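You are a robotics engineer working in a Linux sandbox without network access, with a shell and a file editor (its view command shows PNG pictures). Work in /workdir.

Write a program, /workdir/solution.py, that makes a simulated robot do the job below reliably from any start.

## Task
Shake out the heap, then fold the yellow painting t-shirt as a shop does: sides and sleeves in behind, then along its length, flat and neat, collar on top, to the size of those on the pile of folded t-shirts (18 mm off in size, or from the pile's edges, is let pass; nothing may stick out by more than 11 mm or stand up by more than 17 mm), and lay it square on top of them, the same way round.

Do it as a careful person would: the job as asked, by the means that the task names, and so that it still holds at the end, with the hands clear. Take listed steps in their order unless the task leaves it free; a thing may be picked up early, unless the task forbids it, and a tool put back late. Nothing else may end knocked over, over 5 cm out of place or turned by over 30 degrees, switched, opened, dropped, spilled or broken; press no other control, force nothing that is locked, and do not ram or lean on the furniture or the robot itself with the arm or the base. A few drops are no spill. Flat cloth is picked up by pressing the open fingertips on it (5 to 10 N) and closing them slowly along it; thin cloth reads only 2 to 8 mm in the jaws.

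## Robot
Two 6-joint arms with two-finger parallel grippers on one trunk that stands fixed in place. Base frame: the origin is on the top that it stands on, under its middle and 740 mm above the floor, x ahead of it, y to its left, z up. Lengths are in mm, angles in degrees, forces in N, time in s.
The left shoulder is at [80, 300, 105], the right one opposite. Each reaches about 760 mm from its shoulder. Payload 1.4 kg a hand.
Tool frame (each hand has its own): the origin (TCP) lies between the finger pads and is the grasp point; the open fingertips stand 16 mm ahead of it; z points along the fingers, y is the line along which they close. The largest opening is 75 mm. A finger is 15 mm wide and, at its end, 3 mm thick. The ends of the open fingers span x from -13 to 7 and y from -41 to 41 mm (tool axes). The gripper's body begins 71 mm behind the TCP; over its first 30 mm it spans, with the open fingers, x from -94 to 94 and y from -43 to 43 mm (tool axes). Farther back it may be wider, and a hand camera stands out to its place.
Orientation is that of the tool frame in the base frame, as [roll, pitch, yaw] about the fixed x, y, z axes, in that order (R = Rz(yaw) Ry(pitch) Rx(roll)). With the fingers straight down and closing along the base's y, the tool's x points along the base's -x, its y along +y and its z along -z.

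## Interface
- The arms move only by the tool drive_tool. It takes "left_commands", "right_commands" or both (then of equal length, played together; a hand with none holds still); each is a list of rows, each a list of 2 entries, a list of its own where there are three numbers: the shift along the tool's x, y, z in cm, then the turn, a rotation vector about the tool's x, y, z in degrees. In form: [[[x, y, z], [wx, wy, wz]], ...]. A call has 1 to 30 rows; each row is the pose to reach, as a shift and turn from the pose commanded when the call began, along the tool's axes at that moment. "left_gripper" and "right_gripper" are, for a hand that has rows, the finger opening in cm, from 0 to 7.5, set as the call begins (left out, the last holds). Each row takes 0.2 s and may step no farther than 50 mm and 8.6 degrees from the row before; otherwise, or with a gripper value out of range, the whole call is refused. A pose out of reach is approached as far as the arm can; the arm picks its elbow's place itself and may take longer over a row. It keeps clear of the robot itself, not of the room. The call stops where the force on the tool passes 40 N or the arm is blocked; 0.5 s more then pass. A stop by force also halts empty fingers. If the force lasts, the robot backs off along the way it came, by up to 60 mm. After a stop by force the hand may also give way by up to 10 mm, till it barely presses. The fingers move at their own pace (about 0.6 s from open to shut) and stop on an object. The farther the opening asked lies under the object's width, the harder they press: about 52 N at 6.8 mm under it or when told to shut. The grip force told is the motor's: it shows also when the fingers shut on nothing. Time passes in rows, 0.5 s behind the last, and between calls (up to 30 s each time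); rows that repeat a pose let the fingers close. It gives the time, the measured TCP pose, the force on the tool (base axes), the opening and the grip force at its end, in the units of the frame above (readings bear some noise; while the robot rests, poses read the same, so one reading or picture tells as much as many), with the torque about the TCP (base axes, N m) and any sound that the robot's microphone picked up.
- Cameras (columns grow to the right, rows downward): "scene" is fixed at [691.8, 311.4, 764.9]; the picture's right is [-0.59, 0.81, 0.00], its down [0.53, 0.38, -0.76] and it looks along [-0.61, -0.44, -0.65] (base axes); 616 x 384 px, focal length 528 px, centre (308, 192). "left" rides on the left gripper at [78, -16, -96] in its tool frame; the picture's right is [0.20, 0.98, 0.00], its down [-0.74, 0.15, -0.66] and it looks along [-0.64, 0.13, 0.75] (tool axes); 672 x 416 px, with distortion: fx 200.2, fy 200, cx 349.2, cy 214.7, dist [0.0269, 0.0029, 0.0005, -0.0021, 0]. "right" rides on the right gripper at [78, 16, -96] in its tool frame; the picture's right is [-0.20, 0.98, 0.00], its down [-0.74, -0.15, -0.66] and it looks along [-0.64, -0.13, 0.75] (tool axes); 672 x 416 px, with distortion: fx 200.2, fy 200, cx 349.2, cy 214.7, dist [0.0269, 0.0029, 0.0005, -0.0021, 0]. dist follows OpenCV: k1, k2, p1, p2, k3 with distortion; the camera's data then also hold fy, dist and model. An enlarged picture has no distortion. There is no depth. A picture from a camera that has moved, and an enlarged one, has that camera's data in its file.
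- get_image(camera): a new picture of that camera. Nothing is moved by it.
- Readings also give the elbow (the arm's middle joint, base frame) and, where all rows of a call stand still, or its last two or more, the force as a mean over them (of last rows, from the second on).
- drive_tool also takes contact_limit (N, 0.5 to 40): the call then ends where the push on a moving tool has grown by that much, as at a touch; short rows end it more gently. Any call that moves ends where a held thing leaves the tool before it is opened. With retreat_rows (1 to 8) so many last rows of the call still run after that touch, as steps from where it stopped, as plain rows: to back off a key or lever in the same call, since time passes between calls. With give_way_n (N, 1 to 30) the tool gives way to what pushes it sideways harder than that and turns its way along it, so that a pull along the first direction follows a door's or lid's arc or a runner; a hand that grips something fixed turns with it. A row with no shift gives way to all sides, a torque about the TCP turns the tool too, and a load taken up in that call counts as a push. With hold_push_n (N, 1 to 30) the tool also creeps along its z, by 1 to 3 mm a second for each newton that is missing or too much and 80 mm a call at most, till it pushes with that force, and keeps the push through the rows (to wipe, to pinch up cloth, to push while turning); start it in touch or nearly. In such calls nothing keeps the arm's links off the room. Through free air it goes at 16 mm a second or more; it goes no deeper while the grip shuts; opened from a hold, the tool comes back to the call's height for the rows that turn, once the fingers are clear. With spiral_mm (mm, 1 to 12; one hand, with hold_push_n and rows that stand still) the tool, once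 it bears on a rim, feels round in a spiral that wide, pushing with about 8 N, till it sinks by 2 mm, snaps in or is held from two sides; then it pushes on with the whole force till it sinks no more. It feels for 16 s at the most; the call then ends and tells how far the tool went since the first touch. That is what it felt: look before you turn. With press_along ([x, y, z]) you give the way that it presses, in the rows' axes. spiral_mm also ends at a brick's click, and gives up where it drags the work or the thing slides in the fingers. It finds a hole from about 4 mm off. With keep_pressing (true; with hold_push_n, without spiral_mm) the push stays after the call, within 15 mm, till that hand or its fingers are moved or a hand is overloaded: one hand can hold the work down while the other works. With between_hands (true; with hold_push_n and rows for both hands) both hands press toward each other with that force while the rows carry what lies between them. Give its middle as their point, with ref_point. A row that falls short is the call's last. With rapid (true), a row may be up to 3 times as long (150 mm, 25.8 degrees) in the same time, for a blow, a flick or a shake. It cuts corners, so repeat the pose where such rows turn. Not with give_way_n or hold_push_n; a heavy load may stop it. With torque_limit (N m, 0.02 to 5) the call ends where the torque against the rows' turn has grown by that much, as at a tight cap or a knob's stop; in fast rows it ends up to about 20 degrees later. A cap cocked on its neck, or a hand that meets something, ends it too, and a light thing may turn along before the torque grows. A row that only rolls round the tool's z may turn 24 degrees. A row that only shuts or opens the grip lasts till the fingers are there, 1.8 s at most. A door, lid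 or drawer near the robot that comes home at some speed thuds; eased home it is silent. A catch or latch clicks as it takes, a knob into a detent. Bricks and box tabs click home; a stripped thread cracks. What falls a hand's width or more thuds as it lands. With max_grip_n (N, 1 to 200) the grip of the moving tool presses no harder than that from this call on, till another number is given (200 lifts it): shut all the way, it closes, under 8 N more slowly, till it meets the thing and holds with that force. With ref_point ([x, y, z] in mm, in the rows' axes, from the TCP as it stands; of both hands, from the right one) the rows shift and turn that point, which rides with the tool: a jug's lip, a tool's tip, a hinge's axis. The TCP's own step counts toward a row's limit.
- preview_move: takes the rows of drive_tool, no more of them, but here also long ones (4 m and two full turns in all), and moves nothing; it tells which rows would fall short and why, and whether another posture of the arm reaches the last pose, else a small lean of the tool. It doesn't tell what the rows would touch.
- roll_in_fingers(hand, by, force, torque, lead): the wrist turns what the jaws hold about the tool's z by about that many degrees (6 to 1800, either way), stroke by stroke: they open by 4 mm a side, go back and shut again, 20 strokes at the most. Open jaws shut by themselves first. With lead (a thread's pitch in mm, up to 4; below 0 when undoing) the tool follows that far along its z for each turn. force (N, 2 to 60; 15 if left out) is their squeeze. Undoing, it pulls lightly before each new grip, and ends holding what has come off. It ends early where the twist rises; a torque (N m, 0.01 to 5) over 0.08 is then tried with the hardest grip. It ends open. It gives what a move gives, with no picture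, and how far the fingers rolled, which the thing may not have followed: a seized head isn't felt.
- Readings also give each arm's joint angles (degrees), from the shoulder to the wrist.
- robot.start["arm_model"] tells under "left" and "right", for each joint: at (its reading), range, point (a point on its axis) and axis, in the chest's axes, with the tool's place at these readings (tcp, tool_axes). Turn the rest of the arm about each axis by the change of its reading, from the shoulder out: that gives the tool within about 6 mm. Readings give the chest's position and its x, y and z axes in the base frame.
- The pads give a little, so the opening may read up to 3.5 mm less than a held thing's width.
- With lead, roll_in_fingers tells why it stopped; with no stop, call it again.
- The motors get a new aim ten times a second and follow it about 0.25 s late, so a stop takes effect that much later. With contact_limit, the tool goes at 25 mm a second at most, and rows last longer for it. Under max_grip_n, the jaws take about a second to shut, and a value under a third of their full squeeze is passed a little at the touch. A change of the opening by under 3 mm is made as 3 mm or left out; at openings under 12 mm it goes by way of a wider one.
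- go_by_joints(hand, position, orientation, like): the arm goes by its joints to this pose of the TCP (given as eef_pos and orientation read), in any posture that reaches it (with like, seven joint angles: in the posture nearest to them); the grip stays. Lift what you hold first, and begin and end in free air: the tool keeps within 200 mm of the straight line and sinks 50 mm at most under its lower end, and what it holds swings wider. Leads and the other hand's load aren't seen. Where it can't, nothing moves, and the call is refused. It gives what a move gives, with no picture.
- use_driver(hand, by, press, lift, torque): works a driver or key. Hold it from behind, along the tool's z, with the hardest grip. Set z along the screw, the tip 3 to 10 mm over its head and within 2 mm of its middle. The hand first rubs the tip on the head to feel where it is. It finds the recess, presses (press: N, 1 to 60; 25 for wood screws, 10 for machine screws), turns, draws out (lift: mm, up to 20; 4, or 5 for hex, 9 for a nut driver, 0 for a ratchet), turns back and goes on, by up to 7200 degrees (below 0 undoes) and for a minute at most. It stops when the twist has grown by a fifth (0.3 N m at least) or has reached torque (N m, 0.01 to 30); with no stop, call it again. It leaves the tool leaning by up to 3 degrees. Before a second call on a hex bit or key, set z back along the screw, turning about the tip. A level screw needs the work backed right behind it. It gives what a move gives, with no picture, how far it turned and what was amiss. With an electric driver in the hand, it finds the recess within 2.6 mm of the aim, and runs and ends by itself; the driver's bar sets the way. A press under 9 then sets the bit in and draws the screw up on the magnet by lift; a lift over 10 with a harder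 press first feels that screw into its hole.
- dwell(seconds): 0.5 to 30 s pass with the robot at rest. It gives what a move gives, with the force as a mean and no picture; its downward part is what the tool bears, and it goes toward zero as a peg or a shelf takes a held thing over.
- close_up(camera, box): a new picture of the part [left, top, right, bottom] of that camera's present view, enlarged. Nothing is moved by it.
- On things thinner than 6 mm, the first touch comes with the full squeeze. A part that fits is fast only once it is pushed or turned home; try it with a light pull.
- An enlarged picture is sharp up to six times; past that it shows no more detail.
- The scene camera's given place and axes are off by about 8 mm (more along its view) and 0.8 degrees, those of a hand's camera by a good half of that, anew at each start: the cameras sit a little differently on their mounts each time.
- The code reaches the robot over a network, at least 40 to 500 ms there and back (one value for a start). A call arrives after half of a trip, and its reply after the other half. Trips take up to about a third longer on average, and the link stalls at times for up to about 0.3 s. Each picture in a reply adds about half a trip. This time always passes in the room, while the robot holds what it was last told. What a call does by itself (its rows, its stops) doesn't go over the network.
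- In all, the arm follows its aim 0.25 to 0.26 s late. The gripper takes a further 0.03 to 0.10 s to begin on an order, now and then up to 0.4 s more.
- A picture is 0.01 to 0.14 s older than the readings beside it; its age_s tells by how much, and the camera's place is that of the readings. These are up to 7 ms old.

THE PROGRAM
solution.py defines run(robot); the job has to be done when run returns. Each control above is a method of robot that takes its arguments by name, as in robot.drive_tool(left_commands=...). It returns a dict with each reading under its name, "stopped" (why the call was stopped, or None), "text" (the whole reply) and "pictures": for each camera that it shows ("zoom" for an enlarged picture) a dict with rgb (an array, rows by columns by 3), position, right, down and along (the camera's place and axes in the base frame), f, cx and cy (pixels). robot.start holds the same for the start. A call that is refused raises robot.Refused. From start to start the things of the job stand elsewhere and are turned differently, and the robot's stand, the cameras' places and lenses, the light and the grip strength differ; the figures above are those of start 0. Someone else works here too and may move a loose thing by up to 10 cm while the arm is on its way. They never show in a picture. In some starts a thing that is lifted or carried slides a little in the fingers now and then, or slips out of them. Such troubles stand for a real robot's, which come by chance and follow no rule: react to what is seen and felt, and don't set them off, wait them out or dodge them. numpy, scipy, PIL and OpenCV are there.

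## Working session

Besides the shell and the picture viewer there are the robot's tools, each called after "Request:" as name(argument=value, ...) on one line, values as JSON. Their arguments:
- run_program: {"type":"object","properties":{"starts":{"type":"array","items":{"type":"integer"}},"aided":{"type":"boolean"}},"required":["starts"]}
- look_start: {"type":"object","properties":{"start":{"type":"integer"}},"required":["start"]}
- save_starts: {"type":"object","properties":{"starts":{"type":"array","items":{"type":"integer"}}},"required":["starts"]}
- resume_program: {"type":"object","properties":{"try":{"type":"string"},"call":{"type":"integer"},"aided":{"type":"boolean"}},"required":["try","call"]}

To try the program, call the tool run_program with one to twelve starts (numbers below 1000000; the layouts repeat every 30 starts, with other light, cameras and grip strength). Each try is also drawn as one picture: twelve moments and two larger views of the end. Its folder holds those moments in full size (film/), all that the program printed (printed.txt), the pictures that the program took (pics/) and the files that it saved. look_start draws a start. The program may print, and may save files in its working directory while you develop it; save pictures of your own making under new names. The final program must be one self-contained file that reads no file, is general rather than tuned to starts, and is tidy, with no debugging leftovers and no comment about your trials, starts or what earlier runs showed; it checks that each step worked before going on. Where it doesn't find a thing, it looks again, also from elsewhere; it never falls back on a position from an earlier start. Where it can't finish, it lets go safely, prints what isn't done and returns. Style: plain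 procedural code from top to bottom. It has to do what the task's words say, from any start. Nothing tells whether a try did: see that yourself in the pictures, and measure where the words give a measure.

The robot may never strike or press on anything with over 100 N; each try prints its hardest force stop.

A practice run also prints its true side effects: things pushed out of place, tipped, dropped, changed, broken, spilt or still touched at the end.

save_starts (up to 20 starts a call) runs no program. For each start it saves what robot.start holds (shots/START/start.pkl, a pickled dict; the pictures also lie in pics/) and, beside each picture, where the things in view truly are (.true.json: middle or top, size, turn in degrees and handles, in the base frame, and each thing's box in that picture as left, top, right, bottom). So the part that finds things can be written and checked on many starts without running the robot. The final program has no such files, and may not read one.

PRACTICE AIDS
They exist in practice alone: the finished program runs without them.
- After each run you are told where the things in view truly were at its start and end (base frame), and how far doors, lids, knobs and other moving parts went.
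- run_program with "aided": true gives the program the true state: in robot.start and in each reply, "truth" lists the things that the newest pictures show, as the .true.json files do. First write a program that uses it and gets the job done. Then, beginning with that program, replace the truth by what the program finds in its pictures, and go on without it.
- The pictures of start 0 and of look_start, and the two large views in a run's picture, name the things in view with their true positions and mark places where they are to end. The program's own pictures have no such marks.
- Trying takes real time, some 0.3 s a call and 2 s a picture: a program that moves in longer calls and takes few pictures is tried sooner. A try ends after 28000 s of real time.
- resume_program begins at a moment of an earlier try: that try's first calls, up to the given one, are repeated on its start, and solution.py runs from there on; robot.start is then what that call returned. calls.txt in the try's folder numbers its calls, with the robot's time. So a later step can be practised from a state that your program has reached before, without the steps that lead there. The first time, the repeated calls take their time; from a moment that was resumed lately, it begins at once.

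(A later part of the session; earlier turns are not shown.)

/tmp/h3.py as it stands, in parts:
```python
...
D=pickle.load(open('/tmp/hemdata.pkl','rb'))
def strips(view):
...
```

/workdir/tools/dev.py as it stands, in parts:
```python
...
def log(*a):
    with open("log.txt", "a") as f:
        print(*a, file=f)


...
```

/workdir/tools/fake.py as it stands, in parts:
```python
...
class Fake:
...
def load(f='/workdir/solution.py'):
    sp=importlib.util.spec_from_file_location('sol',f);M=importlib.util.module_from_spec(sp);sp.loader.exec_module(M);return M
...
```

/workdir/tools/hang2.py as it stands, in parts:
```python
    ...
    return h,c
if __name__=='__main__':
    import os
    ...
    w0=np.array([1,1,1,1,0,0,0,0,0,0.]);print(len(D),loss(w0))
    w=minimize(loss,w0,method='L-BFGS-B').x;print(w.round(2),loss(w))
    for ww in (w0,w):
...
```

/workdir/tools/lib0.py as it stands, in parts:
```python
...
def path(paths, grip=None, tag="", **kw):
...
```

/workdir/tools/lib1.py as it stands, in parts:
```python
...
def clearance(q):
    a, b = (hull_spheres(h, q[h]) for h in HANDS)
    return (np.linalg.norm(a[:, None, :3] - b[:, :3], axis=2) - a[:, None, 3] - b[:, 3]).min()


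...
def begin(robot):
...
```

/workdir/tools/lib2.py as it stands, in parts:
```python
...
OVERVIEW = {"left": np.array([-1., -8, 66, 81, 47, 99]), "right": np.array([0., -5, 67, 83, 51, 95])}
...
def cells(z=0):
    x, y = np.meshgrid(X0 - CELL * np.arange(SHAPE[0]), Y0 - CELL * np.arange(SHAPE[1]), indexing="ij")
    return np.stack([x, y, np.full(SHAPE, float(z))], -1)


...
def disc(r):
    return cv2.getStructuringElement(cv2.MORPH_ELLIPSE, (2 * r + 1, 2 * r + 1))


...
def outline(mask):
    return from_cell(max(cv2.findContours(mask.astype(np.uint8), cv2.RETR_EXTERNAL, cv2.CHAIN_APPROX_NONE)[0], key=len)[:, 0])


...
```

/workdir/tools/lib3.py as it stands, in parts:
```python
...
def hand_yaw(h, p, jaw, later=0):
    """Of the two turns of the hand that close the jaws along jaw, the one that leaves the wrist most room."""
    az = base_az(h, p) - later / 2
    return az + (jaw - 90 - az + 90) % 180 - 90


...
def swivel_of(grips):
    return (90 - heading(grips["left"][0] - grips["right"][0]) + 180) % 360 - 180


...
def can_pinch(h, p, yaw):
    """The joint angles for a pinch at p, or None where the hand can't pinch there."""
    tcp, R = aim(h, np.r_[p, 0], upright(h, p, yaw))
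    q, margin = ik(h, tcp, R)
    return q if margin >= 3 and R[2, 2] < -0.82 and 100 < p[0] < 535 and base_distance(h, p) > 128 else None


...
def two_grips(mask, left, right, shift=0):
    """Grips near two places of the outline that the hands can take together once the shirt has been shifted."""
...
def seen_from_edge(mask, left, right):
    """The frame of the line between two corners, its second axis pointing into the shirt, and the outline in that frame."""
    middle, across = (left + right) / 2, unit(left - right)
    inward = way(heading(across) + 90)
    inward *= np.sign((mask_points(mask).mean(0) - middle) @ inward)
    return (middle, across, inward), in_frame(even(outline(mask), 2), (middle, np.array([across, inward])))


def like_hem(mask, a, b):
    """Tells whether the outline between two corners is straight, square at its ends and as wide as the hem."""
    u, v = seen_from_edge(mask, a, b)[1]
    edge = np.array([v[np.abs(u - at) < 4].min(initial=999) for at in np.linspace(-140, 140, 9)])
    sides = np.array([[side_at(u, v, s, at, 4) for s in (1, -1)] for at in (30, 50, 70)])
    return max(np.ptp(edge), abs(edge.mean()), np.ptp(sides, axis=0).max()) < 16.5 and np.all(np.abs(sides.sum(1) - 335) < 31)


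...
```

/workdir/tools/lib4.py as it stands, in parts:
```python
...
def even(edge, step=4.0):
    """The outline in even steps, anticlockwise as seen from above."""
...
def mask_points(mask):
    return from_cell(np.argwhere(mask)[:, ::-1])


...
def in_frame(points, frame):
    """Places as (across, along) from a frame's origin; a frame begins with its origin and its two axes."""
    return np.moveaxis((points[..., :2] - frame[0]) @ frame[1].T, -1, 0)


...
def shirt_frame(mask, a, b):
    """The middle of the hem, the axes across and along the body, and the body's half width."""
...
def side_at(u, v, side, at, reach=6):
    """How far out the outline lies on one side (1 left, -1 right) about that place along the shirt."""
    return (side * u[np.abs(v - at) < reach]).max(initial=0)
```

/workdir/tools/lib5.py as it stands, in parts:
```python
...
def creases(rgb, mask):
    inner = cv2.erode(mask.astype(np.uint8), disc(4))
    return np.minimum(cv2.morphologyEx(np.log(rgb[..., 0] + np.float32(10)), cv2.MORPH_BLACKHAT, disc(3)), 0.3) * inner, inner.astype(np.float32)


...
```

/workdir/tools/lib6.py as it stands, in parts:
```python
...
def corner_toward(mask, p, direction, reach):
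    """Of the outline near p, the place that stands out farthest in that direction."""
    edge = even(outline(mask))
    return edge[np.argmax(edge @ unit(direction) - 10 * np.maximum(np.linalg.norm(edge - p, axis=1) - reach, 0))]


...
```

View /workdir/view/a.png

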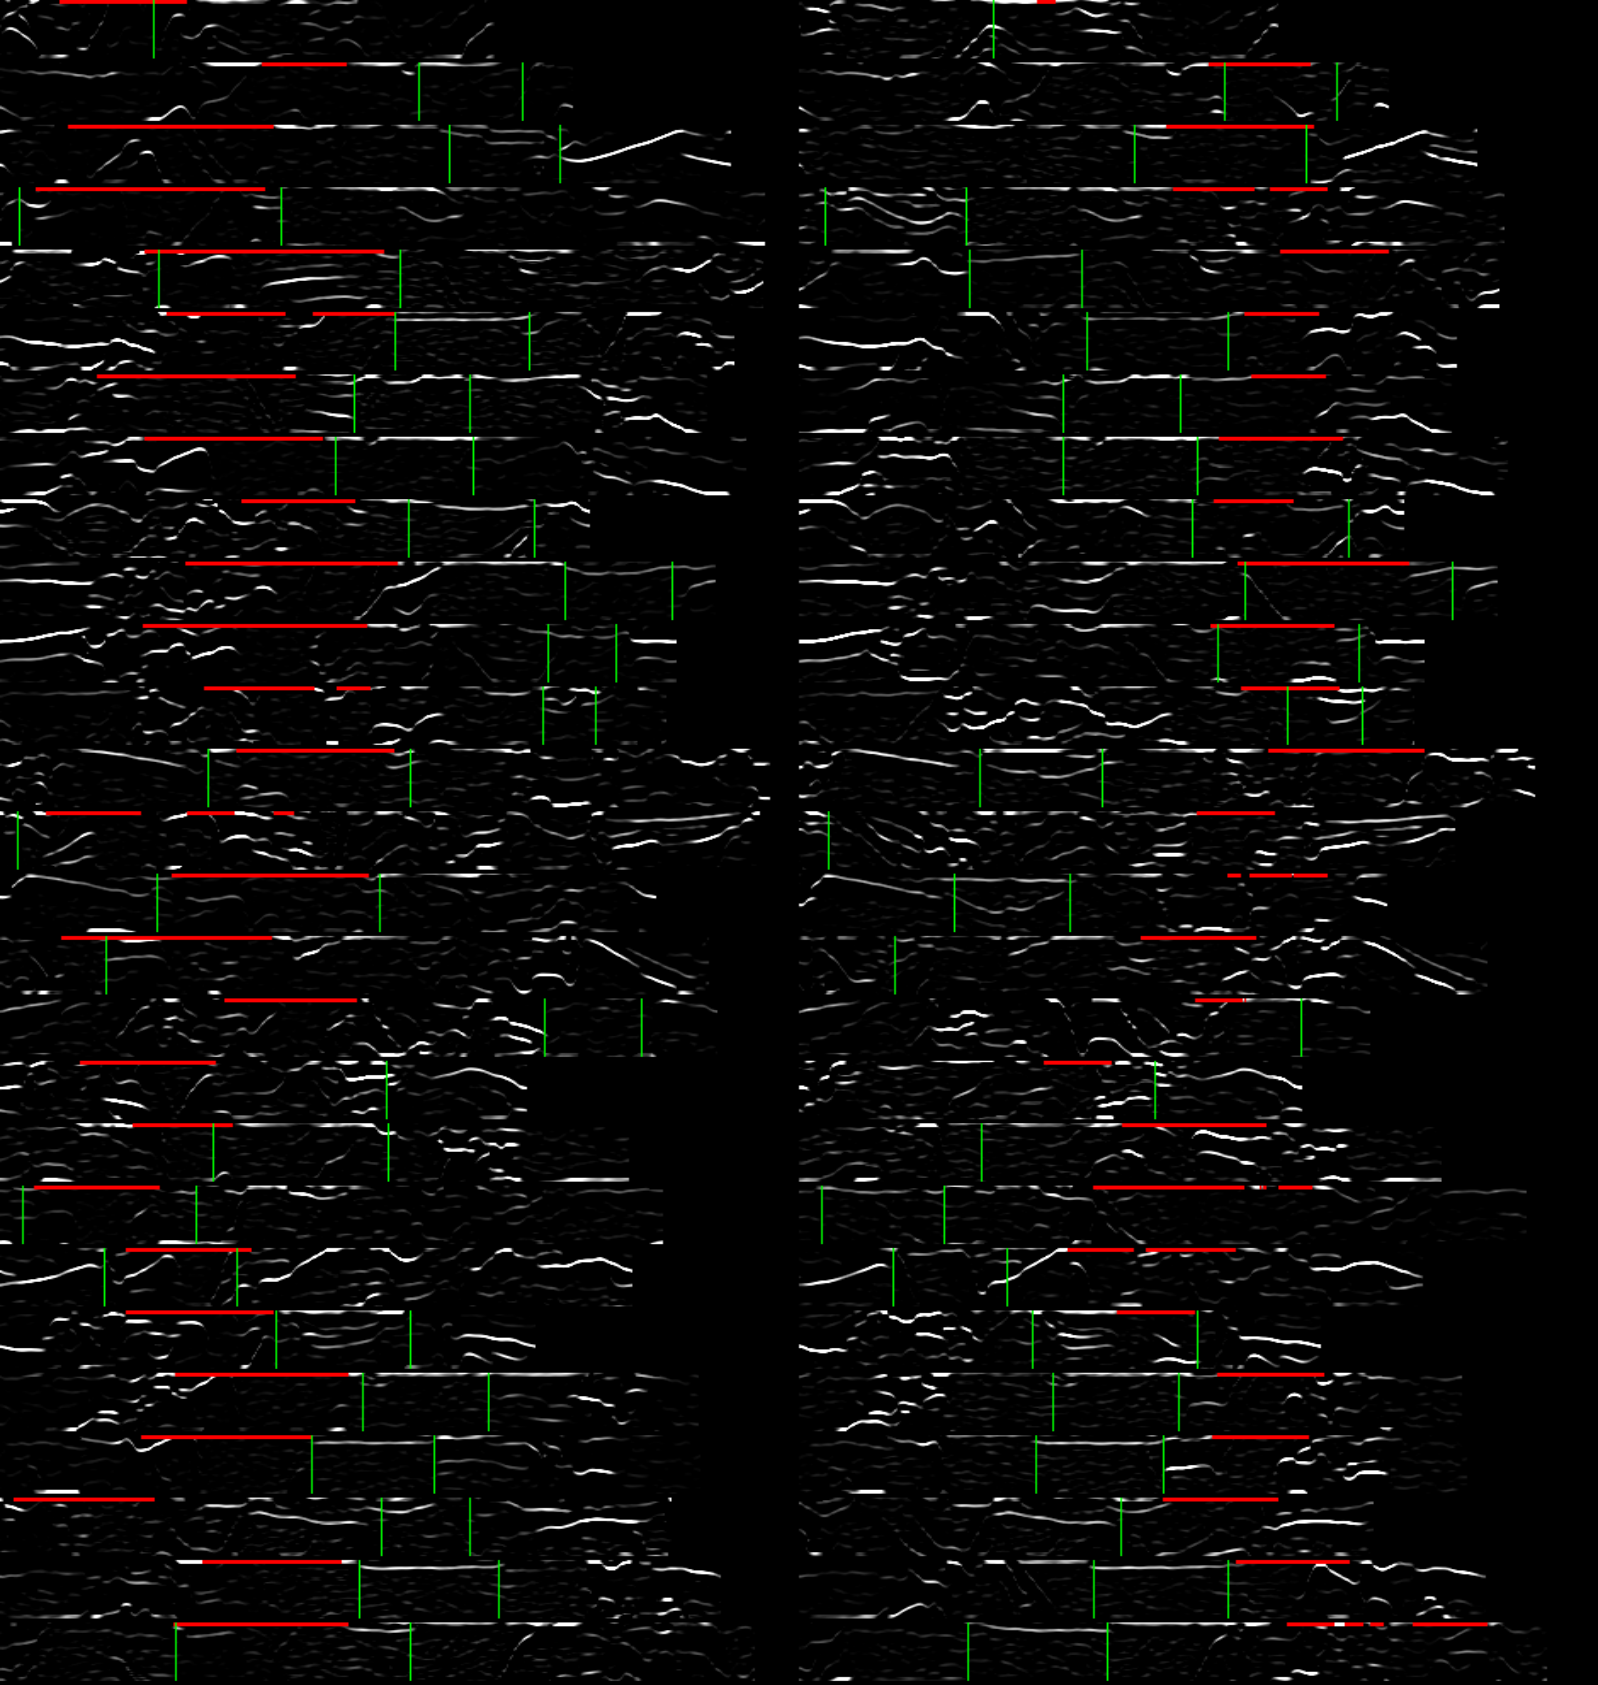

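```bash
cd /workdir && cat > /tmp/h4.py <<'E'
import sys,pickle,numpy as np,cv2,glob
sys.path.insert(0,'/tmp');from h3 import *
def stitched(views):
    pts=[np.zeros((1,2))];rough=[]
    for view in views:
        r=strips(view)
        if r is None: continue
        edge,g,inside,real=r
        g=gaussian_filter1d(g,2,axis=0,mode='wrap')
        ridge=np.minimum(np.roll(g,3,1),np.roll(g,-3,1))-g
        line=ridge[:,4:16].max(1)
        ok=real&(line>0.022)&(line<0.13)&(ridge[:,22:42].max(1)<0.7*line)
        pts.append(edge[ok])
    return np.vstack(pts)
rows=[];meta=[]
for k,v in D.items():
    mask,rgb,corners=v['mask'],v['rgb'],v['corners']
    T=np.array(v['T']['own_corners'],float)[:,:2]
    edge=M.even(M.outline(mask));n=len(edge)
    st=stitched(v['views']);band=np.linalg.norm(edge[:,None]-st,axis=2).min(1)<14
    idx=np.linalg.norm(edge[:,None]-corners,axis=2).argmin(0)
    gaps=np.linalg.norm(corners[:,None]-corners,axis=2)
    hem=0*gaps;worth=0.2*gaps/500;share=None
    if v['gm'] is not None and len(v['gm'][1]):
        places,weights=v['gm']
        away=np.linalg.norm(places[:,None]-corners[:,None],axis=3)
        near=np.exp(-(away/75)**2-(away-away.min(1,keepdims=True))/25)
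        share=np.concatenate([near,np.full(near.shape[:2]+(1,),0.12)],2);share/=share.sum(2,keepdims=True)
        hem=np.einsum('k,ki,kj->ij',weights,share[...,0],share[...,1]);hem=hem+hem.T
    bulk=np.sum(np.linalg.norm(M.mask_points(mask)-corners[:,None],axis=2)<50,1)*4
    dark,inner=M.creases(rgb,mask)
    g=np.minimum(cv2.morphologyEx(np.log(rgb[...,1]+np.float32(10)),cv2.MORPH_BLACKHAT,M.disc(3)),0.3)*inner
    P=M.cells()[...,:2]
    held=np.array(list(v['held'].values())) if v['held'] else np.zeros((1,2))
    for i in range(len(corners)):
        for j in range(i+1,len(corners)):
            if not 200<gaps[i,j]<420: continue
            a,b=idx[i],idx[j]
            if (b-a)%n>(a-b)%n: a,b=b,a
            arc=(a+np.arange((b-a)%n+1))%n
            (mid,ac,inw),(u,w)=M.seen_from_edge(mask,corners[i],corners[j])
            U,W=M.in_frame(P,(mid,np.array([ac,inw])))
            reg=(np.abs(U)<gaps[i,j]/2)&(W>35)&(W<170)
            rough=np.mean(g[reg&(inner>0)]>0.07) if (reg&(inner>0)).sum()>50 else .2
            ua,wa=M.in_frame(edge[arc],(mid,np.array([ac,inw])))
            sides=np.array([[M.side_at(u,w,s,at,4) for s in(1,-1)] for at in(40,80,120,160)])
            width=sides.sum(1)
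            cr=[np.mean(g[(np.linalg.norm(P-corners[q],axis=2)<90)&(inner>0)]>0.07) for q in(i,j)]
            f=dict(band=band[arc].mean(),gap=abs(gaps[i,j]-325)/50,long=max(gaps[i,j]-350,0)/50,bend=min(np.ptp(wa),100)/30,arc=min(len(arc)*4/gaps[i,j]-1,1),
                   rough=np.sqrt(rough)*3,fillr=mask[reg].mean(),sidev=min(np.abs(np.diff(sides,2,axis=0)).max(),40)/20,width=min(np.abs(width-335).mean(),150)/50,
                   depth=min(w.max(),420)/100,like=float(abs(gaps[i,j]-330)<50 and M.like_hem(mask,corners[i],corners[j])),m=np.log(hem[i,j]+0.03),
                   bulk=max(bulk[i],bulk[j])/1000,bulk2=min(bulk[i],bulk[j])/1000,cr=np.sqrt(np.nan_to_num(cr)).mean()*3,
                   nheld=sum(np.linalg.norm(held-corners[q],axis=1).min()<70 for q in (i,j))==2,one=len(v['held'])<2)
            d=min(max(np.linalg.norm(corners[i]-T[0]),np.linalg.norm(corners[j]-T[1])),max(np.linalg.norm(corners[i]-T[1]),np.linalg.norm(corners[j]-T[0])))
            rows.append(f);meta.append((k,i,j,d,hem[i,j]))
pickle.dump((rows,meta),open('/tmp/hemfeat.pkl','wb'))
E
time python /tmp/h4.py 2>&1 | tail -3
cat > /tmp/h5.py <<'E'
import pickle,numpy as np,sys
from scipy.optimize import minimize
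rows,meta=pickle.load(open('/tmp/hemfeat.pkl','rb'))
keys=np.array([m[0] for m in meta]);d=np.array([m[3] for m in meta]);y=d<65
run=np.array([k[:3] for k in keys]);kind=np.array([k.split('_')[-1] for k in keys])
def fit(X,y):
    X=np.c_[X,np.ones(len(X))]
    def f(w):
        z=X@w;p=1/(1+np.exp(-z));return np.sum(np.logaddexp(0,z)-y*z)+.1*w[:-1]@w[:-1],X.T@(p-y)+.2*np.r_[w[:-1],0]
    return minimize(f,np.zeros(X.shape[1]),jac=True,method='L-BFGS-B').x
def ev(names,show=False):
    X=np.array([[float(r[n]) for n in names] for r in rows]);p=np.zeros(len(y))
    for r in set(run):
        w=fit(X[run!=r],y[run!=r]);p[run==r]=1/(1+np.exp(-(X[run==r]@w[:-1]+w[-1])))
    ll=-np.sum(np.log(np.where(y,p,1-p)+1e-9))
    if show:
        print(names,round(ll));print(np.round(fit(X,y),2));report(p)
    return ll,p
def report(p):
    for grp in (('out','corners'),('in',),('side','top'),('one',)):
        res=[]
        for k in set(keys[np.isin(kind,grp)]):
            m=np.flatnonzero(keys==k);b=m[p[m].argmax()];res.append((p[b],y[b],y[m].any(),d[b]<95))
        res=np.array(res,float)
        print(' ',grp,len(res),'has hem',int(res[:,2].sum()),'top1',int(res[:,1].sum()),[(t,int((res[:,0]>t).sum()),int(res[res[:,0]>t,1].sum()),int(res[res[:,0]>t,3].sum())) for t in(.2,.35,.5,.7)])
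if __name__=='__main__':
    report(np.array([m[4]+.55*r['like'] for m,r in zip(meta,rows)]))
    names=list(rows[0]);ev(names,True)
    while len(names)>4:
        s=[ev([n for n in names if n!=x])[0] for x in names];x=names[int(np.argmin(s))];names.remove(x);print('drop',x,round(min(s)))
        if len(names) in(9,7,5): ev(names,True)
E
python /tmp/h5.py
```

```text
  ('out', 'corners') 244 has hem 159 top1 127 [(0.2, 173, 116, 128), (0.35, 131, 101, 109), (0.5, 108, 90, 96), (0.7, 57, 55, 56)]
  ('in',) 109 has hem 101 top1 73 [(0.2, 102, 72, 79), (0.35, 91, 67, 73), (0.5, 76, 61, 65), (0.7, 46, 44, 45)]
  ('side', 'top') 71 has hem 63 top1 46 [(0.2, 60, 41, 42), (0.35, 50, 38, 39), (0.5, 37, 33, 34), (0.7, 24, 23, 23)]
  ('one',) 84 has hem 11 top1 1 [(0.2, 2, 0, 0), (0.35, 2, 0, 0), (0.5, 2, 0, 0), (0.7, 0, 0, 0)]
['band', 'gap', 'long', 'bend', 'arc', 'rough', 'fillr', 'sidev', 'width', 'depth', 'like', 'm', 'bulk', 'bulk2', 'cr', 'nheld', 'one'] 665
[ 1.570e+00 -8.000e-02 -5.550e+00 -1.450e+00  1.500e+00 -1.070e+00
 -2.690e+00 -1.010e+00 -4.000e-01 -4.200e-01  1.820e+00  1.260e+00
 -1.130e+00 -1.000e-02  1.000e+00  9.800e-01  2.500e-01  1.024e+01]
  ('out', 'corners') 244 has hem 159 top1 136 [(0.2, 161, 121, 129), (0.35, 141, 112, 120), (0.5, 119, 100, 105), (0.7, 97, 87, 91)]
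  ('in',) 109 has hem 101 top1 93 [(0.2, 104, 92, 97), (0.35, 96, 89, 93), (0.5, 93, 87, 90), (0.7, 80, 78, 80)]
  ('side', 'top') 71 has hem 63 top1 56 [(0.2, 55, 47, 48), (0.35, 51, 45, 45), (0.5, 46, 42, 42), (0.7, 40, 38, 38)]
  ('one',) 84 has hem 11 top1 4 [(0.2, 3, 0, 0), (0.35, 1, 0, 0), (0.5, 1, 0, 0), (0.7, 0, 0, 0)]
drop one 661
drop cr 659
drop gap 658
drop bulk2 658
drop rough 658
drop arc 658
drop width 659
drop fillr 666
['band', 'long', 'bend', 'sidev', 'depth', 'like', 'm', 'bulk', 'nheld'] 666
[ 1.63 -6.16 -1.16 -1.   -0.63  1.88  1.24 -1.21  1.1   8.09]
  ('out', 'corners') 244 has hem 159 top1 130 [(0.2, 166, 117, 130), (0.35, 137, 107, 116), (0.5, 117, 100, 106), (0.7, 92, 82, 86)]
  ('in',) 109 has hem 101 top1 92 [(0.2, 102, 91, 96), (0.35, 95, 88, 92), (0.5, 92, 86, 90), (0.7, 79, 76, 78)]
  ('side', 'top') 71 has hem 63 top1 55 [(0.2, 57, 48, 49), (0.35, 52, 44, 44), (0.5, 50, 43, 43), (0.7, 43, 39, 39)]
  ('one',) 84 has hem 11 top1 2 [(0.2, 2, 0, 0), (0.35, 1, 0, 0), (0.5, 1, 0, 0), (0.7, 0, 0, 0)]
drop sidev 672
drop depth 660
['band', 'long', 'bend', 'like', 'm', 'bulk', 'nheld'] 660
[ 1.72 -5.8  -1.04  2.12  1.21 -1.22  1.35  4.55]
  ('out', 'corners') 244 has hem 159 top1 132 [(0.2, 184, 126, 141), (0.35, 152, 117, 129), (0.5, 122, 102, 112), (0.7, 85, 78, 81)]
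  ('in',) 109 has hem 101 top1 88 [(0.2, 106, 88, 93), (0.35, 99, 87, 91), (0.5, 93, 86, 89), (0.7, 74, 72, 74)]
  ('side', 'top') 71 has hem 63 top1 48 [(0.2, 60, 44, 44), (0.35, 54, 43, 43), (0.5, 49, 40, 40), (0.7, 34, 31, 31)]
  ('one',) 84 has hem 11 top1 4 [(0.2, 1, 0, 0), (0.35, 1, 0, 0), (0.5, 1, 0, 0), (0.7, 0, 0, 0)]
drop band 673
drop nheld 685
['long', 'bend', 'like', 'm', 'bulk'] 685
[-5.13 -1.17  2.5   1.27 -1.37  6.42]
  ('out', 'corners') 244 has hem 159 top1 133 [(0.2, 187, 126, 140), (0.35, 164, 120, 132), (0.5, 131, 108, 117), (0.7, 90, 83, 84)]
  ('in',) 109 has hem 101 top1 81 [(0.2, 105, 81, 85), (0.35, 97, 79, 81), (0.5, 81, 72, 74), (0.7, 67, 64, 66)]
  ('side', 'top') 71 has hem 63 top1 53 [(0.2, 64, 49, 50), (0.35, 54, 45, 45), (0.5, 47, 42, 42), (0.7, 32, 30, 30)]
  ('one',) 84 has hem 11 top1 4 [(0.2, 2, 0, 0), (0.35, 1, 0, 0), (0.5, 1, 0, 0), (0.7, 0, 0, 0)]
drop like 714
real	1m48.875s
user	1m48.139s
sys	0m2.996s
```

```bash
cd /workdir && cat > /tmp/h6.py <<'E'
import sys;sys.path.insert(0,'/tmp')
from h5 import *
from h3 import *
src=open('/tmp/h4.py').read();exec(src[src.index('def stitched'):src.index('rows=[];meta')])
ll,p=ev(list(rows[0]))
def px(p): return (int((660-p[1])/2-150),int((680-p[0])/2-20))
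ims=[]
for k in sorted(set(keys[np.isin(kind,('out','corners'))])):
    m=np.flatnonzero(keys==k);b=m[p[m].argmax()]
    if not((y[m].any() and (not y[b] or p[b]<.3)) or (not y[b] and p[b]>.4)): continue
    v=D[k];im=v['rgb'][20:350,150:550,::-1].copy()
    for q in stitched(v['views']): cv2.circle(im,px(q),1,(255,255,0),-1)
    for n,c in enumerate(v['T']['own_corners']): cv2.circle(im,px(c),5,(0,160,0) if n<2 else (255,0,255),2)
    cv2.line(im,px(v['corners'][meta[b][1]]),px(v['corners'][meta[b][2]]),(0,0,255),1)
    im=cv2.resize(im[20:300,40:380],(221,182),interpolation=cv2.INTER_AREA)
    cv2.putText(im,k[:9]+' %.2f/%.2f'%(p[b],p[m][y[m]].max(initial=0)),(2,178),0,.4,(0,0,0),1);ims.append(im)
print(len(ims))
while len(ims)%9: ims.append(ims[0]*0)
cv2.imwrite('/workdir/view/a.png',np.vstack([np.hstack(ims[i:i+9]) for i in range(0,len(ims),9)]))
E
python /tmp/h6.py
```

```text
64
```

View /workdir/view/a.png

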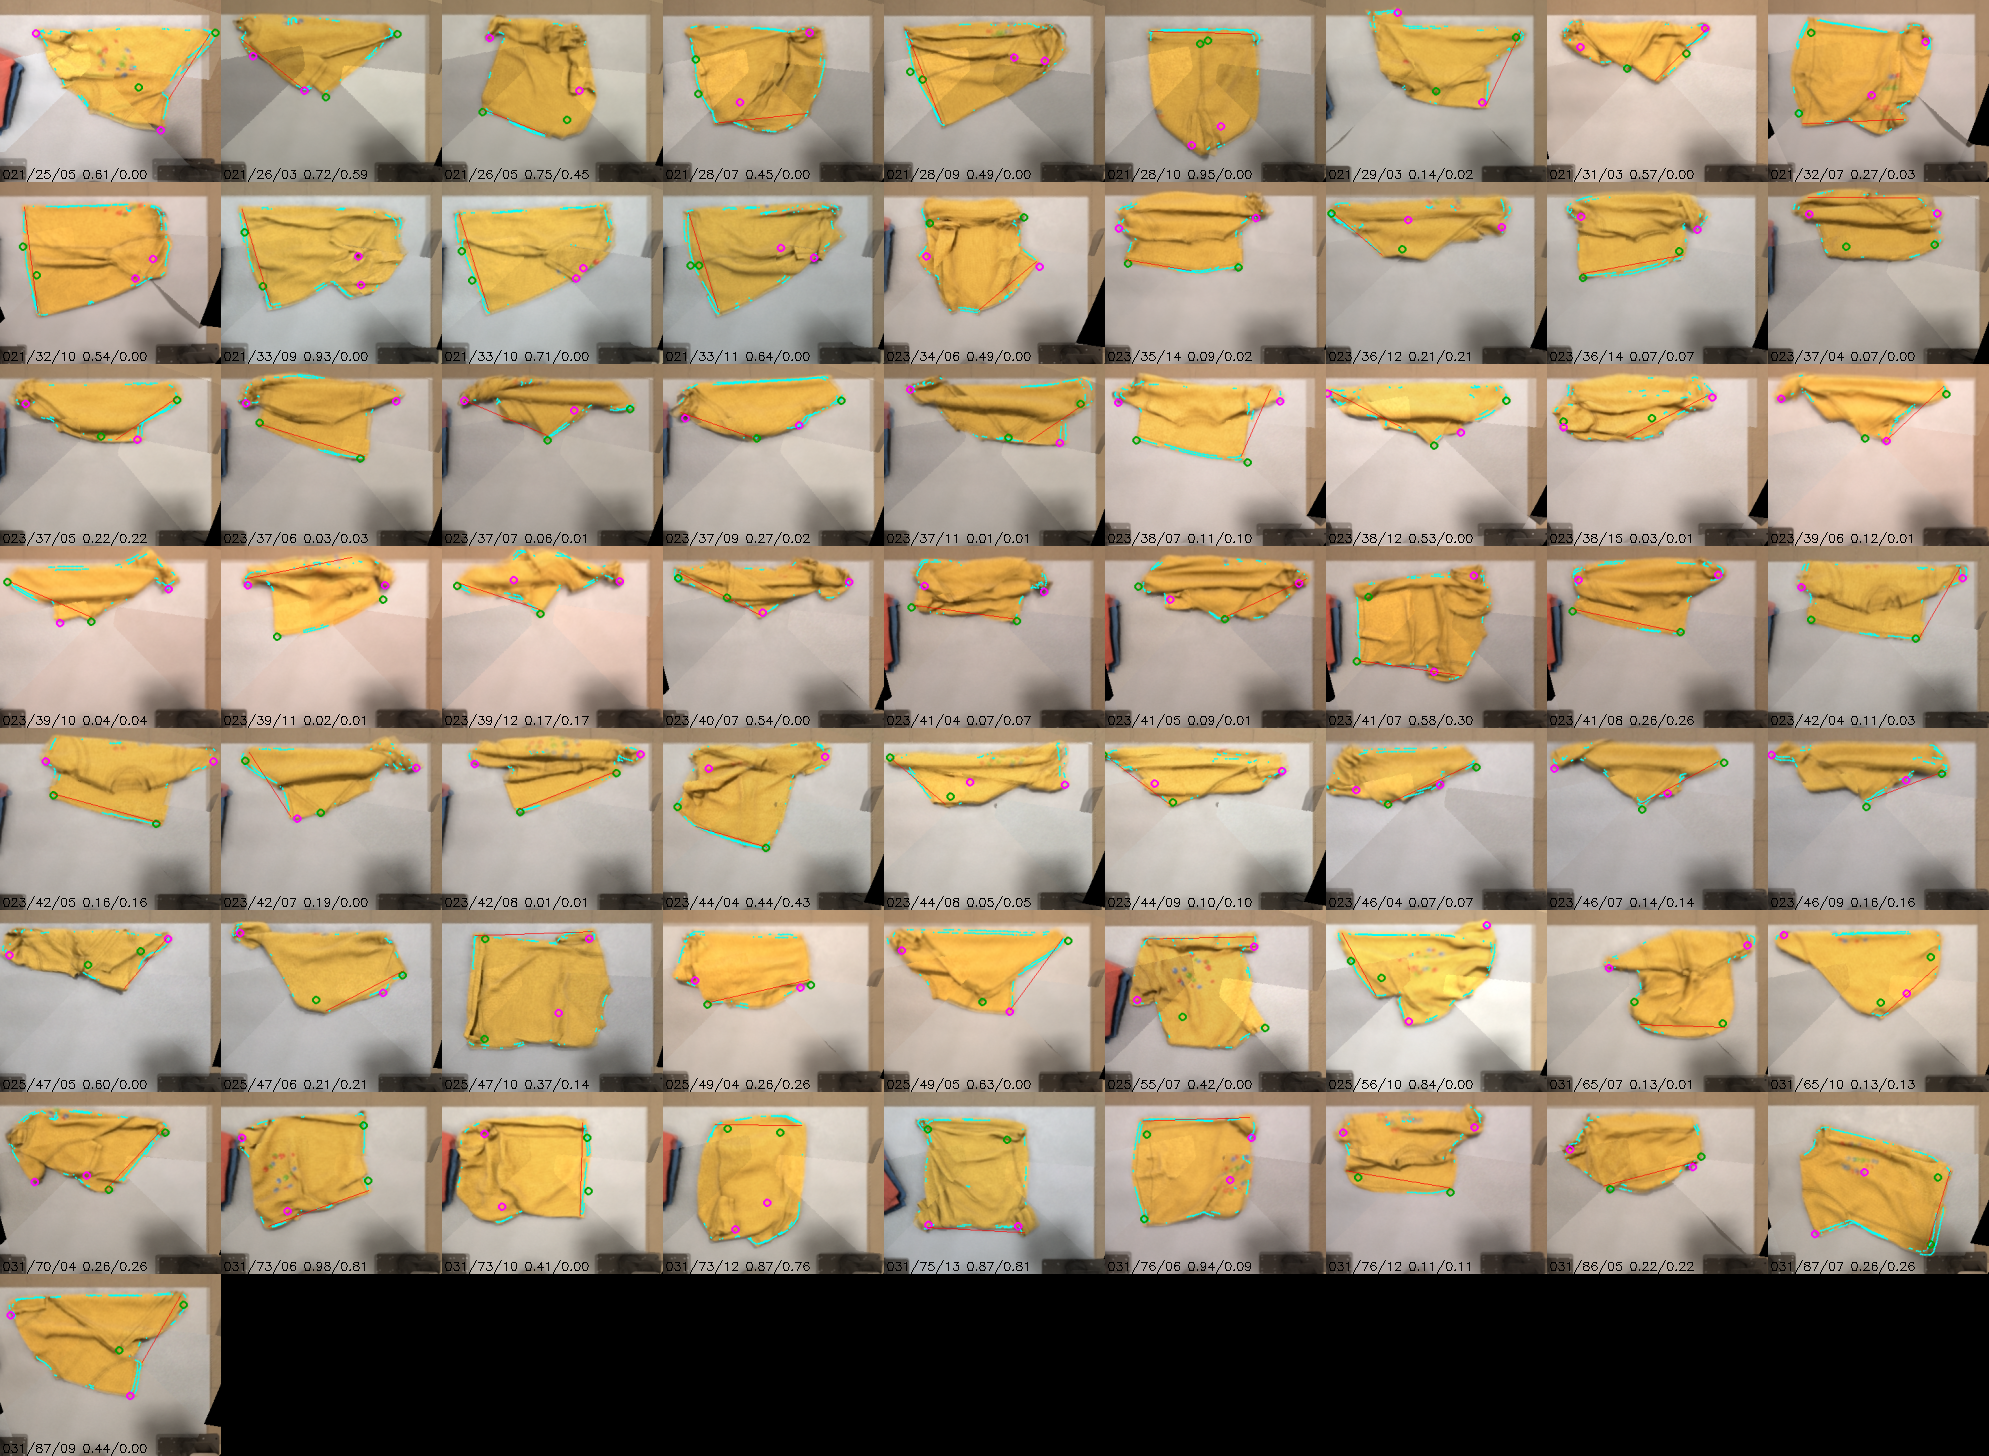

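```bash
cd /workdir && grep -B4 -A3 "NOTE" runs/031_start75/log.txt | cut -c1-230; grep -B3 -A2 "NOTE" runs/031_start{69,86}/log.txt | cut -c1-260 | sed 's/runs.031_start//'; cat tools/fake.py
```

```text
down t=220.5/1649 | l [504 146  24] e[-2  5  0]/2 tilt4 F[-7  0  0] o2.0 g60 | r [ 501 -221   22] e[ 1 -6  2]/2 tilt5 F[-6  0  0] o4.1 g60 c215 
open t=222.4/1664 | l [505 143  25] e[-3  8 -1]/2 tilt4 F[-2  0  0] o36.0 g0 | r [ 502 -224   20] e[ 0 -3  4]/1 tilt4 F[-4 -1  0] o36.0 g0 c215 
off t=223.7/1671 | l [503 143  94] e[0 1 1]/0 tilt10 F[-5  2 -2] o36.0 g0 | r [ 518 -220   85] e[-16  -4   5]/3 tilt7 F[-7 -1 -3] o36.0 g0 c212 
look t=226.0/1676 | l [392 149 358] e[-57  11  68]/28 tilt46 F[-1 -2 -3] o74.8 g0 | r [ 416 -166  304] e[-67   5  90]/44 tilt36 F[2 0 2] o75.1 g0 c236 
     NOTE right hand out of reach, approached as far as the arm can: row 7 (row 7: joint 4 at its end (1 is at the shoulder); short by 33.0 mm and 12.0 degrees)
home t=227.5/1677 | l [448 300 265] e[ -56 -152   94]/76 tilt35 F[-2  0  1] o74.8 g0 c380 
home t=228.9/1678 | r [ 449 -300  264] e[-33 133  40]/57 tilt35 F[ 0  0 -1] o75.1 g0 c501 
look t=231.3/1680 | l [336 160 425] e[ 0 -1  2]/0 tilt56 F[ 0 -1  0] o74.8 g0 | r [ 348 -163  394] e[1 2 0]/1 tilt50 F[2 0 2] o75.1 g0 c257 
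--
down t=305.3/2057 | l [502 148  25] e[ 0  4 -1]/1 tilt3 F[-8  2  1] o2.9 g56 | r [ 500 -145   25] e[ 2 -8 -1]/1 tilt5 F[5 4 2] o1.7 g60 c139 
open t=307.0/2071 | l [502 146  26] e[ 0  5 -2]/2 tilt3 F[-3  1  0] o36.0 g0 | r [ 501 -150   24] e[ 1 -4  0]/0 tilt5 F[4 2 2] o35.7 g0 c141 
off t=308.3/2078 | l [500 147  92] e[0 0 3]/0 tilt9 F[-7  2 -1] o36.0 g0 | r [ 517 -145   94] e[-17  -5   0]/4 tilt13 F[-5 -3 -4] o35.7 g0 c143 
look t=310.3/2080 | l [406 147 312] e[-70  13 115]/48 tilt40 F[3 0 4] o75.1 g0 | r [ 448 -147  269] e[-99 -14 126]/60 tilt32 F[ 0  0 -1] o74.8 g0 c229 
     NOTE right hand out of reach, approached as far as the arm can: row 6 (row 6: joint 4 at its end (1 is at the shoulder); short by 44.0 mm and 15.0 degrees)
home t=311.7/2081 | l [448 300 264] e[ -42 -153   48]/57 tilt35 F[3 0 3] o75.1 g0 | r [ 447 -148  267] e[0 0 2]/0 tilt31 F[-1  0 -1] o74.8 g0 c367 
home t=313.0/2082 | r [ 449 -300  264] e[ -1 153   4]/42 tilt35 F[-2  1  0] o74.8 g0 c502 
look t=315.4/2083 | l [336 159 426] e[-1  1  1]/1 tilt56 F[1 0 1] o75.1 g0 | r [ 349 -161  392] e[0 0 3]/0 tilt50 F[ 2 -1  2] o74.8 g0 c254 
69/log.txt-lay t=89.4/674 | l [202 160  63] e[-5 13  3]/3 tilt5 F[ 0 -4  1] o3.5 g54 | r [ 201 -192   59] e[ -3 -10   7]/4 tilt2 F[0 3 1] o1.9 g54 c168 
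69/log.txt-down t=90.8/687 | l [170 155  24] e[-8  8  0]/2 tilt5 F[ 2 -4  5] o3.5 g54 | r [ 167 -183   20] e[ -5 -10   4]/3 tilt1 F[2 3 2] o1.9 g54 c152 
69/log.txt-open t=92.7/701 | l [174 151  24] e[-12  13   0]/4 tilt6 F[-1  1  0] o35.5 g0 | r [ 162 -192   22] e[ 0 -2  2]/1 tilt1 F[2 1 0] o35.8 g0 c155 
69/log.txt:     NOTE left hand out of reach, approached as far as the arm can: row 1 (row 1: the arm can't take that pose from this posture; short by 0.0 mm and 4.0 degrees)
69/log.txt-off t=93.7/707 | l [160 163  93] e[ 14 -12   1]/0 tilt6 F[ 0  2 -2] o35.5 g0 | r [ 160 -194   94] e[ 2  2 -3]/0 tilt2 F[ 1 -1 -2] o35.8 g0 c168 
69/log.txt-look t=96.9/710 | l [339 159 427] e[-3  1 -1]/0 tilt57 F[-1  0 -2] o74.6 g0 | r [ 350 -160  394] e[-2 -1  0]/1 tilt50 F[1 0 2] o74.9 g0 c252 
--
69/log.txt-   T [[188, -172, 4], [208, 129, 2], [508, 227, 26], [524, -174, 21]] [531, -14, 2] 0.71 32.0
69/log.txt-grips 0.6 {'left': ([200, 135], 0), 'right': ([192, -147], 0)}
69/log.txt-over t=175.0/1361 | l [199 132  93] e[ 2  3 -2]/3 tilt3 F[ 2 -2  1] o35.8 g0 | r [ 193 -146   92] e[ 0 -1 -1]/0 tilt2 F[1 2 0] o36.2 g0 c85 
69/log.txt:     NOTE left hand out of reach, approached as far as the arm can: row 12 (row 12: the arm would meet the other arm; short by 3.0 mm and 3.0 degrees)
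69/log.txt-open t=175.8/1362 c85 
69/log.txt-off t=176.7/1363 | l [199 134 160] e[ 0 -1  3]/0 tilt3 F[-1  1 -2] o35.8 g0 | r [ 189 -146  164] e[ 3 -2 -1]/0 tilt2 F[ 0 -3 -2] o36.2 g0 c91 
--
86/log.txt-lay t=114.9/930 | l [156 129  65] e[-3 12  1]/3 tilt3 F[ 1 -6 -1] o1.9 g60 | r [ 156 -161   68] e[ -3 -11  -2]/3 tilt4 F[1 4 2] o3.8 g52 c141 
86/log.txt-down t=116.3/944 | l [123 125  26] e[-4  8 -2]/2 tilt1 F[ 2 -4  3] o1.9 g60 | r [ 122 -150   28] e[ -3 -13  -4]/4 tilt5 F[2 2 8] o3.8 g52 c125 
86/log.txt-open t=118.2/963 | l [124 122  25] e[-5 12 -1]/3 tilt2 F[ 0 -1  1] o35.9 g0 | r [ 123 -143   30] e[ -4 -20  -6]/6 tilt7 F[ 1 -1  0] o35.5 g0 c119 
86/log.txt:     NOTE right hand out of reach, approached as far as the arm can: row 1 (row 1: the arm can't take that pose from this posture; short by 0.0 mm and 5.0 degrees)
86/log.txt-off t=119.2/970 | l [119 131  96] e[ 5 -9 -1]/3 tilt1 F[ 1  0 -2] o35.9 g0 | r [ 117 -165   95] e[ 6 22  5]/0 tilt6 F[ 1 -1 -1] o35.7 g0 c146 
86/log.txt-look t=122.2/976 | l [341 160 422] e[-5 -1  4]/1 tilt56 F[-1  0 -3] o74.8 g0 | r [ 351 -160  392] e[-2 -2  2]/1 tilt50 F[-2  0 -2] o74.7 g0 c252 
"""Kinematic stand-in for the robot, only to catch slips in the code before a real try."""
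import pickle,numpy as np,sys,importlib.util,os
from scipy.spatial.transform import Rotation as Rot
class Refused(Exception):pass
class Fake:
    Refused=Refused
    def __init__(s,M,n):
        s.M=M;s.k=0;s.pk=[];s.start=pickle.load(open(f'/workdir/shots/{n}/start.pkl','rb'));s.r=dict(s.start)
        import json;s.start['truth']=s.r['truth']=json.load(open(f'/workdir/shots/{n}/pics/000_scene.true.json'))['things']
        s.c={h:(np.array(s.r[h+'_eef_pos']),Rot.from_euler('xyz',s.r[h+'_orientation'],degrees=True).as_matrix()) for h in('left','right')}
    def drive_tool(s,**k):
        s.r=dict(s.r);lim=3 if k.get('rapid') else 1;n=0
        for h in('left','right'):
            rows=k.get(h+'_commands')
            if rows is None: continue
            assert 1<=len(rows)<=30;n=len(rows)
            p0,R0=s.c[h];pp,RR=p0,R0
            for d,w in rows:
                p=p0+R0@np.array(d)*10;R=R0@Rot.from_rotvec(w,degrees=True).as_matrix()
                if np.linalg.norm(p-pp)>50*lim or np.degrees(Rot.from_matrix(RR.T@R).magnitude())>8.6*lim: raise Refused('step %s %.1f %.1f'%(h,np.linalg.norm(p-pp),np.degrees(Rot.from_matrix(RR.T@R).magnitude())))
                pp,RR=p,R;q,miss=s.M.ik(h,p,R);miss=3-miss
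                if miss>3: print('   reach',h,p.round(),round(miss),q.round())
            s.c[h]=(pp,RR);pp=pp.copy();pp[1]-=(8*(1 if h=='left' else -1) if abs(pp[1]+40)>175 and s.r[h+'_opening']<10 and pp[2]>300 else 0);s.r[h+'_eef_pos']=pp.tolist();s.r[h+'_orientation']=Rot.from_matrix(RR).as_euler('xyz',degrees=True).tolist();s.r[h+'_joint angles']=np.insert(q,2,0).tolist()
            if h+'_gripper' in k: s.r[h+'_opening']=max(4,k[h+'_gripper']*10)
        s.r['clock']+=n*.2+.8
        return s.r
    def get_image(s,camera):
        if s.pk:
            pics,T=pickle.load(open(s.pk[min(s.k//2,len(s.pk)-1)],'rb'))[:2];s.k+=1;s.r['truth']=T;s.pic=pics[camera=='right']
        return dict(s.r,pictures={camera:s.start['pictures'][camera]})
    def close_up(s,camera,box): return dict(s.r,pictures={'zoom':s.start['pictures'][camera]})
    def dwell(s,seconds): return s.r
def load(f='/workdir/solution.py'):
    sp=importlib.util.spec_from_file_location('sol',f);M=importlib.util.module_from_spec(sp);sp.loader.exec_module(M);return M
if __name__=='__main__':
    for n in sys.argv[1:]:
        os.makedirs(f'/tmp/f_start{n}',exist_ok=True);os.chdir(f'/tmp/f_start{n}');os.system('rm -f *')
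        M=load();F=Fake(M,int(n)%30);
        if os.environ.get('PK'):
            import glob;files=sorted(f for f in glob.glob(os.environ['PK']+'/*.pkl') if 'zoom' not in f)
            def photo(h): F.pk=files;F.get_image(h);M.S['last']['truth']=F.r['truth'];return F.pic
            M.photo=photo
        M.run(F);print(n,'clock',F.r['clock'])
```

```bash
cd /workdir && cat > /tmp/g1.py <<'E'
import sys,pickle,numpy as np,cv2,glob,os,re
sys.path.insert(0,'/workdir/tools');import fake
os.makedirs('/tmp/f_start5',exist_ok=True);os.chdir('/tmp/f_start5')
M=fake.load();F=fake.Fake(M,5);M.begin(F)
V=pickle.load(open('/workdir/view/views.pkl','rb'))
def why(grips):
    sw=M.swivel_of(grips)
    q={h:M.can_pinch(h,p,M.hand_yaw(h,p,j,sw)) for h,(p,j) in grips.items()}
    c=None if any(v is None for v in q.values()) else [round(M.clearance({h:M.OVERVIEW[h]+s*(q[h]-M.OVERVIEW[h]) for h in M.HANDS})) for s in(1,.9,.75,.5)]
    print('   ',{h:(np.int32(p).tolist(),round(j)) for h,(p,j) in grips.items()},round(sw),[v is not None for v in q.values()],c)
    return False
if __name__=='__main__':
  M.room_for=why
  for k in('031/65/08_in','031/68/09_in','031/75/07_in'):
    v=V[k];mask=v['mask'];print(k,v['held'])
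    frame=M.shirt_frame(mask,v['held']['left'],v['held']['right'])
    corner=M.corner_toward(mask,v['held']['left'],frame[1][0]-frame[1][1],60)
    M.two_grips(mask,corner,frame[0]+[frame[2]+10,300]@frame[1])
  v=V['031/85/08_side'];mask=v['mask'];far=v['held']['left']
  M.two_grips(mask,M.corner_toward(mask, far - [290, 0], [-1, 0.8], 110),M.corner_toward(mask, far, [1, 1], 60))
E
python /tmp/g1.py
```

```text
031/65/08_in {'left': array([118.63366654,  80.51624252]), 'right': array([ 116.02632894, -113.43612616])}
    {'left': ([122, 83], -33), 'right': ([356, 153], 147)} -107 [True, True] [41, 41, 31, 32]
    {'left': ([122, 83], -33), 'right': ([356, 153], 147)} -107 [True, True] [41, 41, 31, 32]
    {'left': ([122, 83], 57), 'right': ([356, 153], 147)} -107 [True, True] [18, 22, -3, 56]
    {'left': ([122, 83], 57), 'right': ([356, 153], 147)} -107 [True, True] [18, 22, -3, 56]
    {'left': ([136, 73], -33), 'right': ([363, 138], 145)} -106 [True, True] [36, 36, 29, 30]
    {'left': ([136, 73], -33), 'right': ([363, 138], 145)} -106 [True, True] [36, 36, 29, 30]
    {'left': ([136, 73], 57), 'right': ([363, 138], 145)} -106 [True, True] [12, 13, -6, 55]
    {'left': ([136, 73], 57), 'right': ([363, 138], 145)} -106 [True, True] [12, 13, -6, 55]
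031/68/09_in {'left': array([144.72567063, 142.0481329 ]), 'right': array([ 146.75333535, -165.42091386])}
    {'left': ([142, 124], -36), 'right': ([401, 224], 147)} -111 [True, False] None
    {'left': ([142, 124], -36), 'right': ([401, 224], 147)} -111 [True, False] None
    {'left': ([142, 124], 54), 'right': ([401, 224], 147)} -111 [True, False] None
    {'left': ([142, 124], 54), 'right': ([401, 224], 147)} -111 [True, False] None
    {'left': ([156, 114], -36), 'right': ([409, 209], 146)} -111 [True, True] [49, 61, 54, 51]
    {'left': ([156, 114], -36), 'right': ([409, 209], 146)} -111 [True, True] [49, 61, 54, 51]
    {'left': ([156, 114], 54), 'right': ([409, 209], 146)} -111 [True, True] [17, 39, 14, 73]
    {'left': ([156, 114], 54), 'right': ([409, 209], 146)} -111 [True, True] [17, 39, 14, 73]
031/75/07_in {'left': array([201.31184895, 105.38860397]), 'right': array([ 200.538064  , -249.23813249])}
    {'left': ([174, 50], -43), 'right': ([399, 133], 142)} -110 [True, True] [20, 25, 17, 29]
    {'left': ([174, 50], -43), 'right': ([399, 133], 142)} -110 [True, True] [20, 25, 17, 29]
    {'left': ([174, 50], 47), 'right': ([399, 133], 142)} -110 [True, True] [-8, 5, -19, 60]
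    {'left': ([174, 50], 47), 'right': ([399, 133], 142)} -110 [True, True] [-8, 5, -19, 60]
    {'left': ([187, 38], -43), 'right': ([415, 125], 140)} -111 [True, True] [16, 22, 14, 29]
    {'left': ([187, 38], -43), 'right': ([415, 125], 140)} -111 [True, True] [16, 22, 14, 29]
    {'left': ([187, 38], 47), 'right': ([415, 125], 140)} -111 [True, True] [-15, 1, -21, 60]
    {'left': ([187, 38], 47), 'right': ([415, 125], 140)} -111 [True, True] [-15, 1, -21, 60]
    {'left': ([234, 62], -35), 'right': ([485, 78], 132)} -94 [True, True] [67, 71, 44, 62]
    {'left': ([234, 62], -35), 'right': ([485, 78], 132)} -94 [True, True] [67, 71, 44, 62]
    {'left': ([234, 62], 55), 'right': ([485, 78], 132)} -94 [True, True] [16, 26, 33, 93]
    {'left': ([234, 62], 55), 'right': ([485, 78], 132)} -94 [True, True] [16, 26, 33, 93]
    {'left': ([248, 53], -35), 'right': ([472, 67], 132)} -94 [True, True] [51, 52, 28, 58]
    {'left': ([248, 53], -35), 'right': ([472, 67], 132)} -94 [True, True] [51, 52, 28, 58]
    {'left': ([248, 53], 55), 'right': ([472, 67], 132)} -94 [True, True] [0, 9, 23, 89]
    {'left': ([248, 53], 55), 'right': ([472, 67], 132)} -94 [True, True] [0, 9, 23, 89]
```

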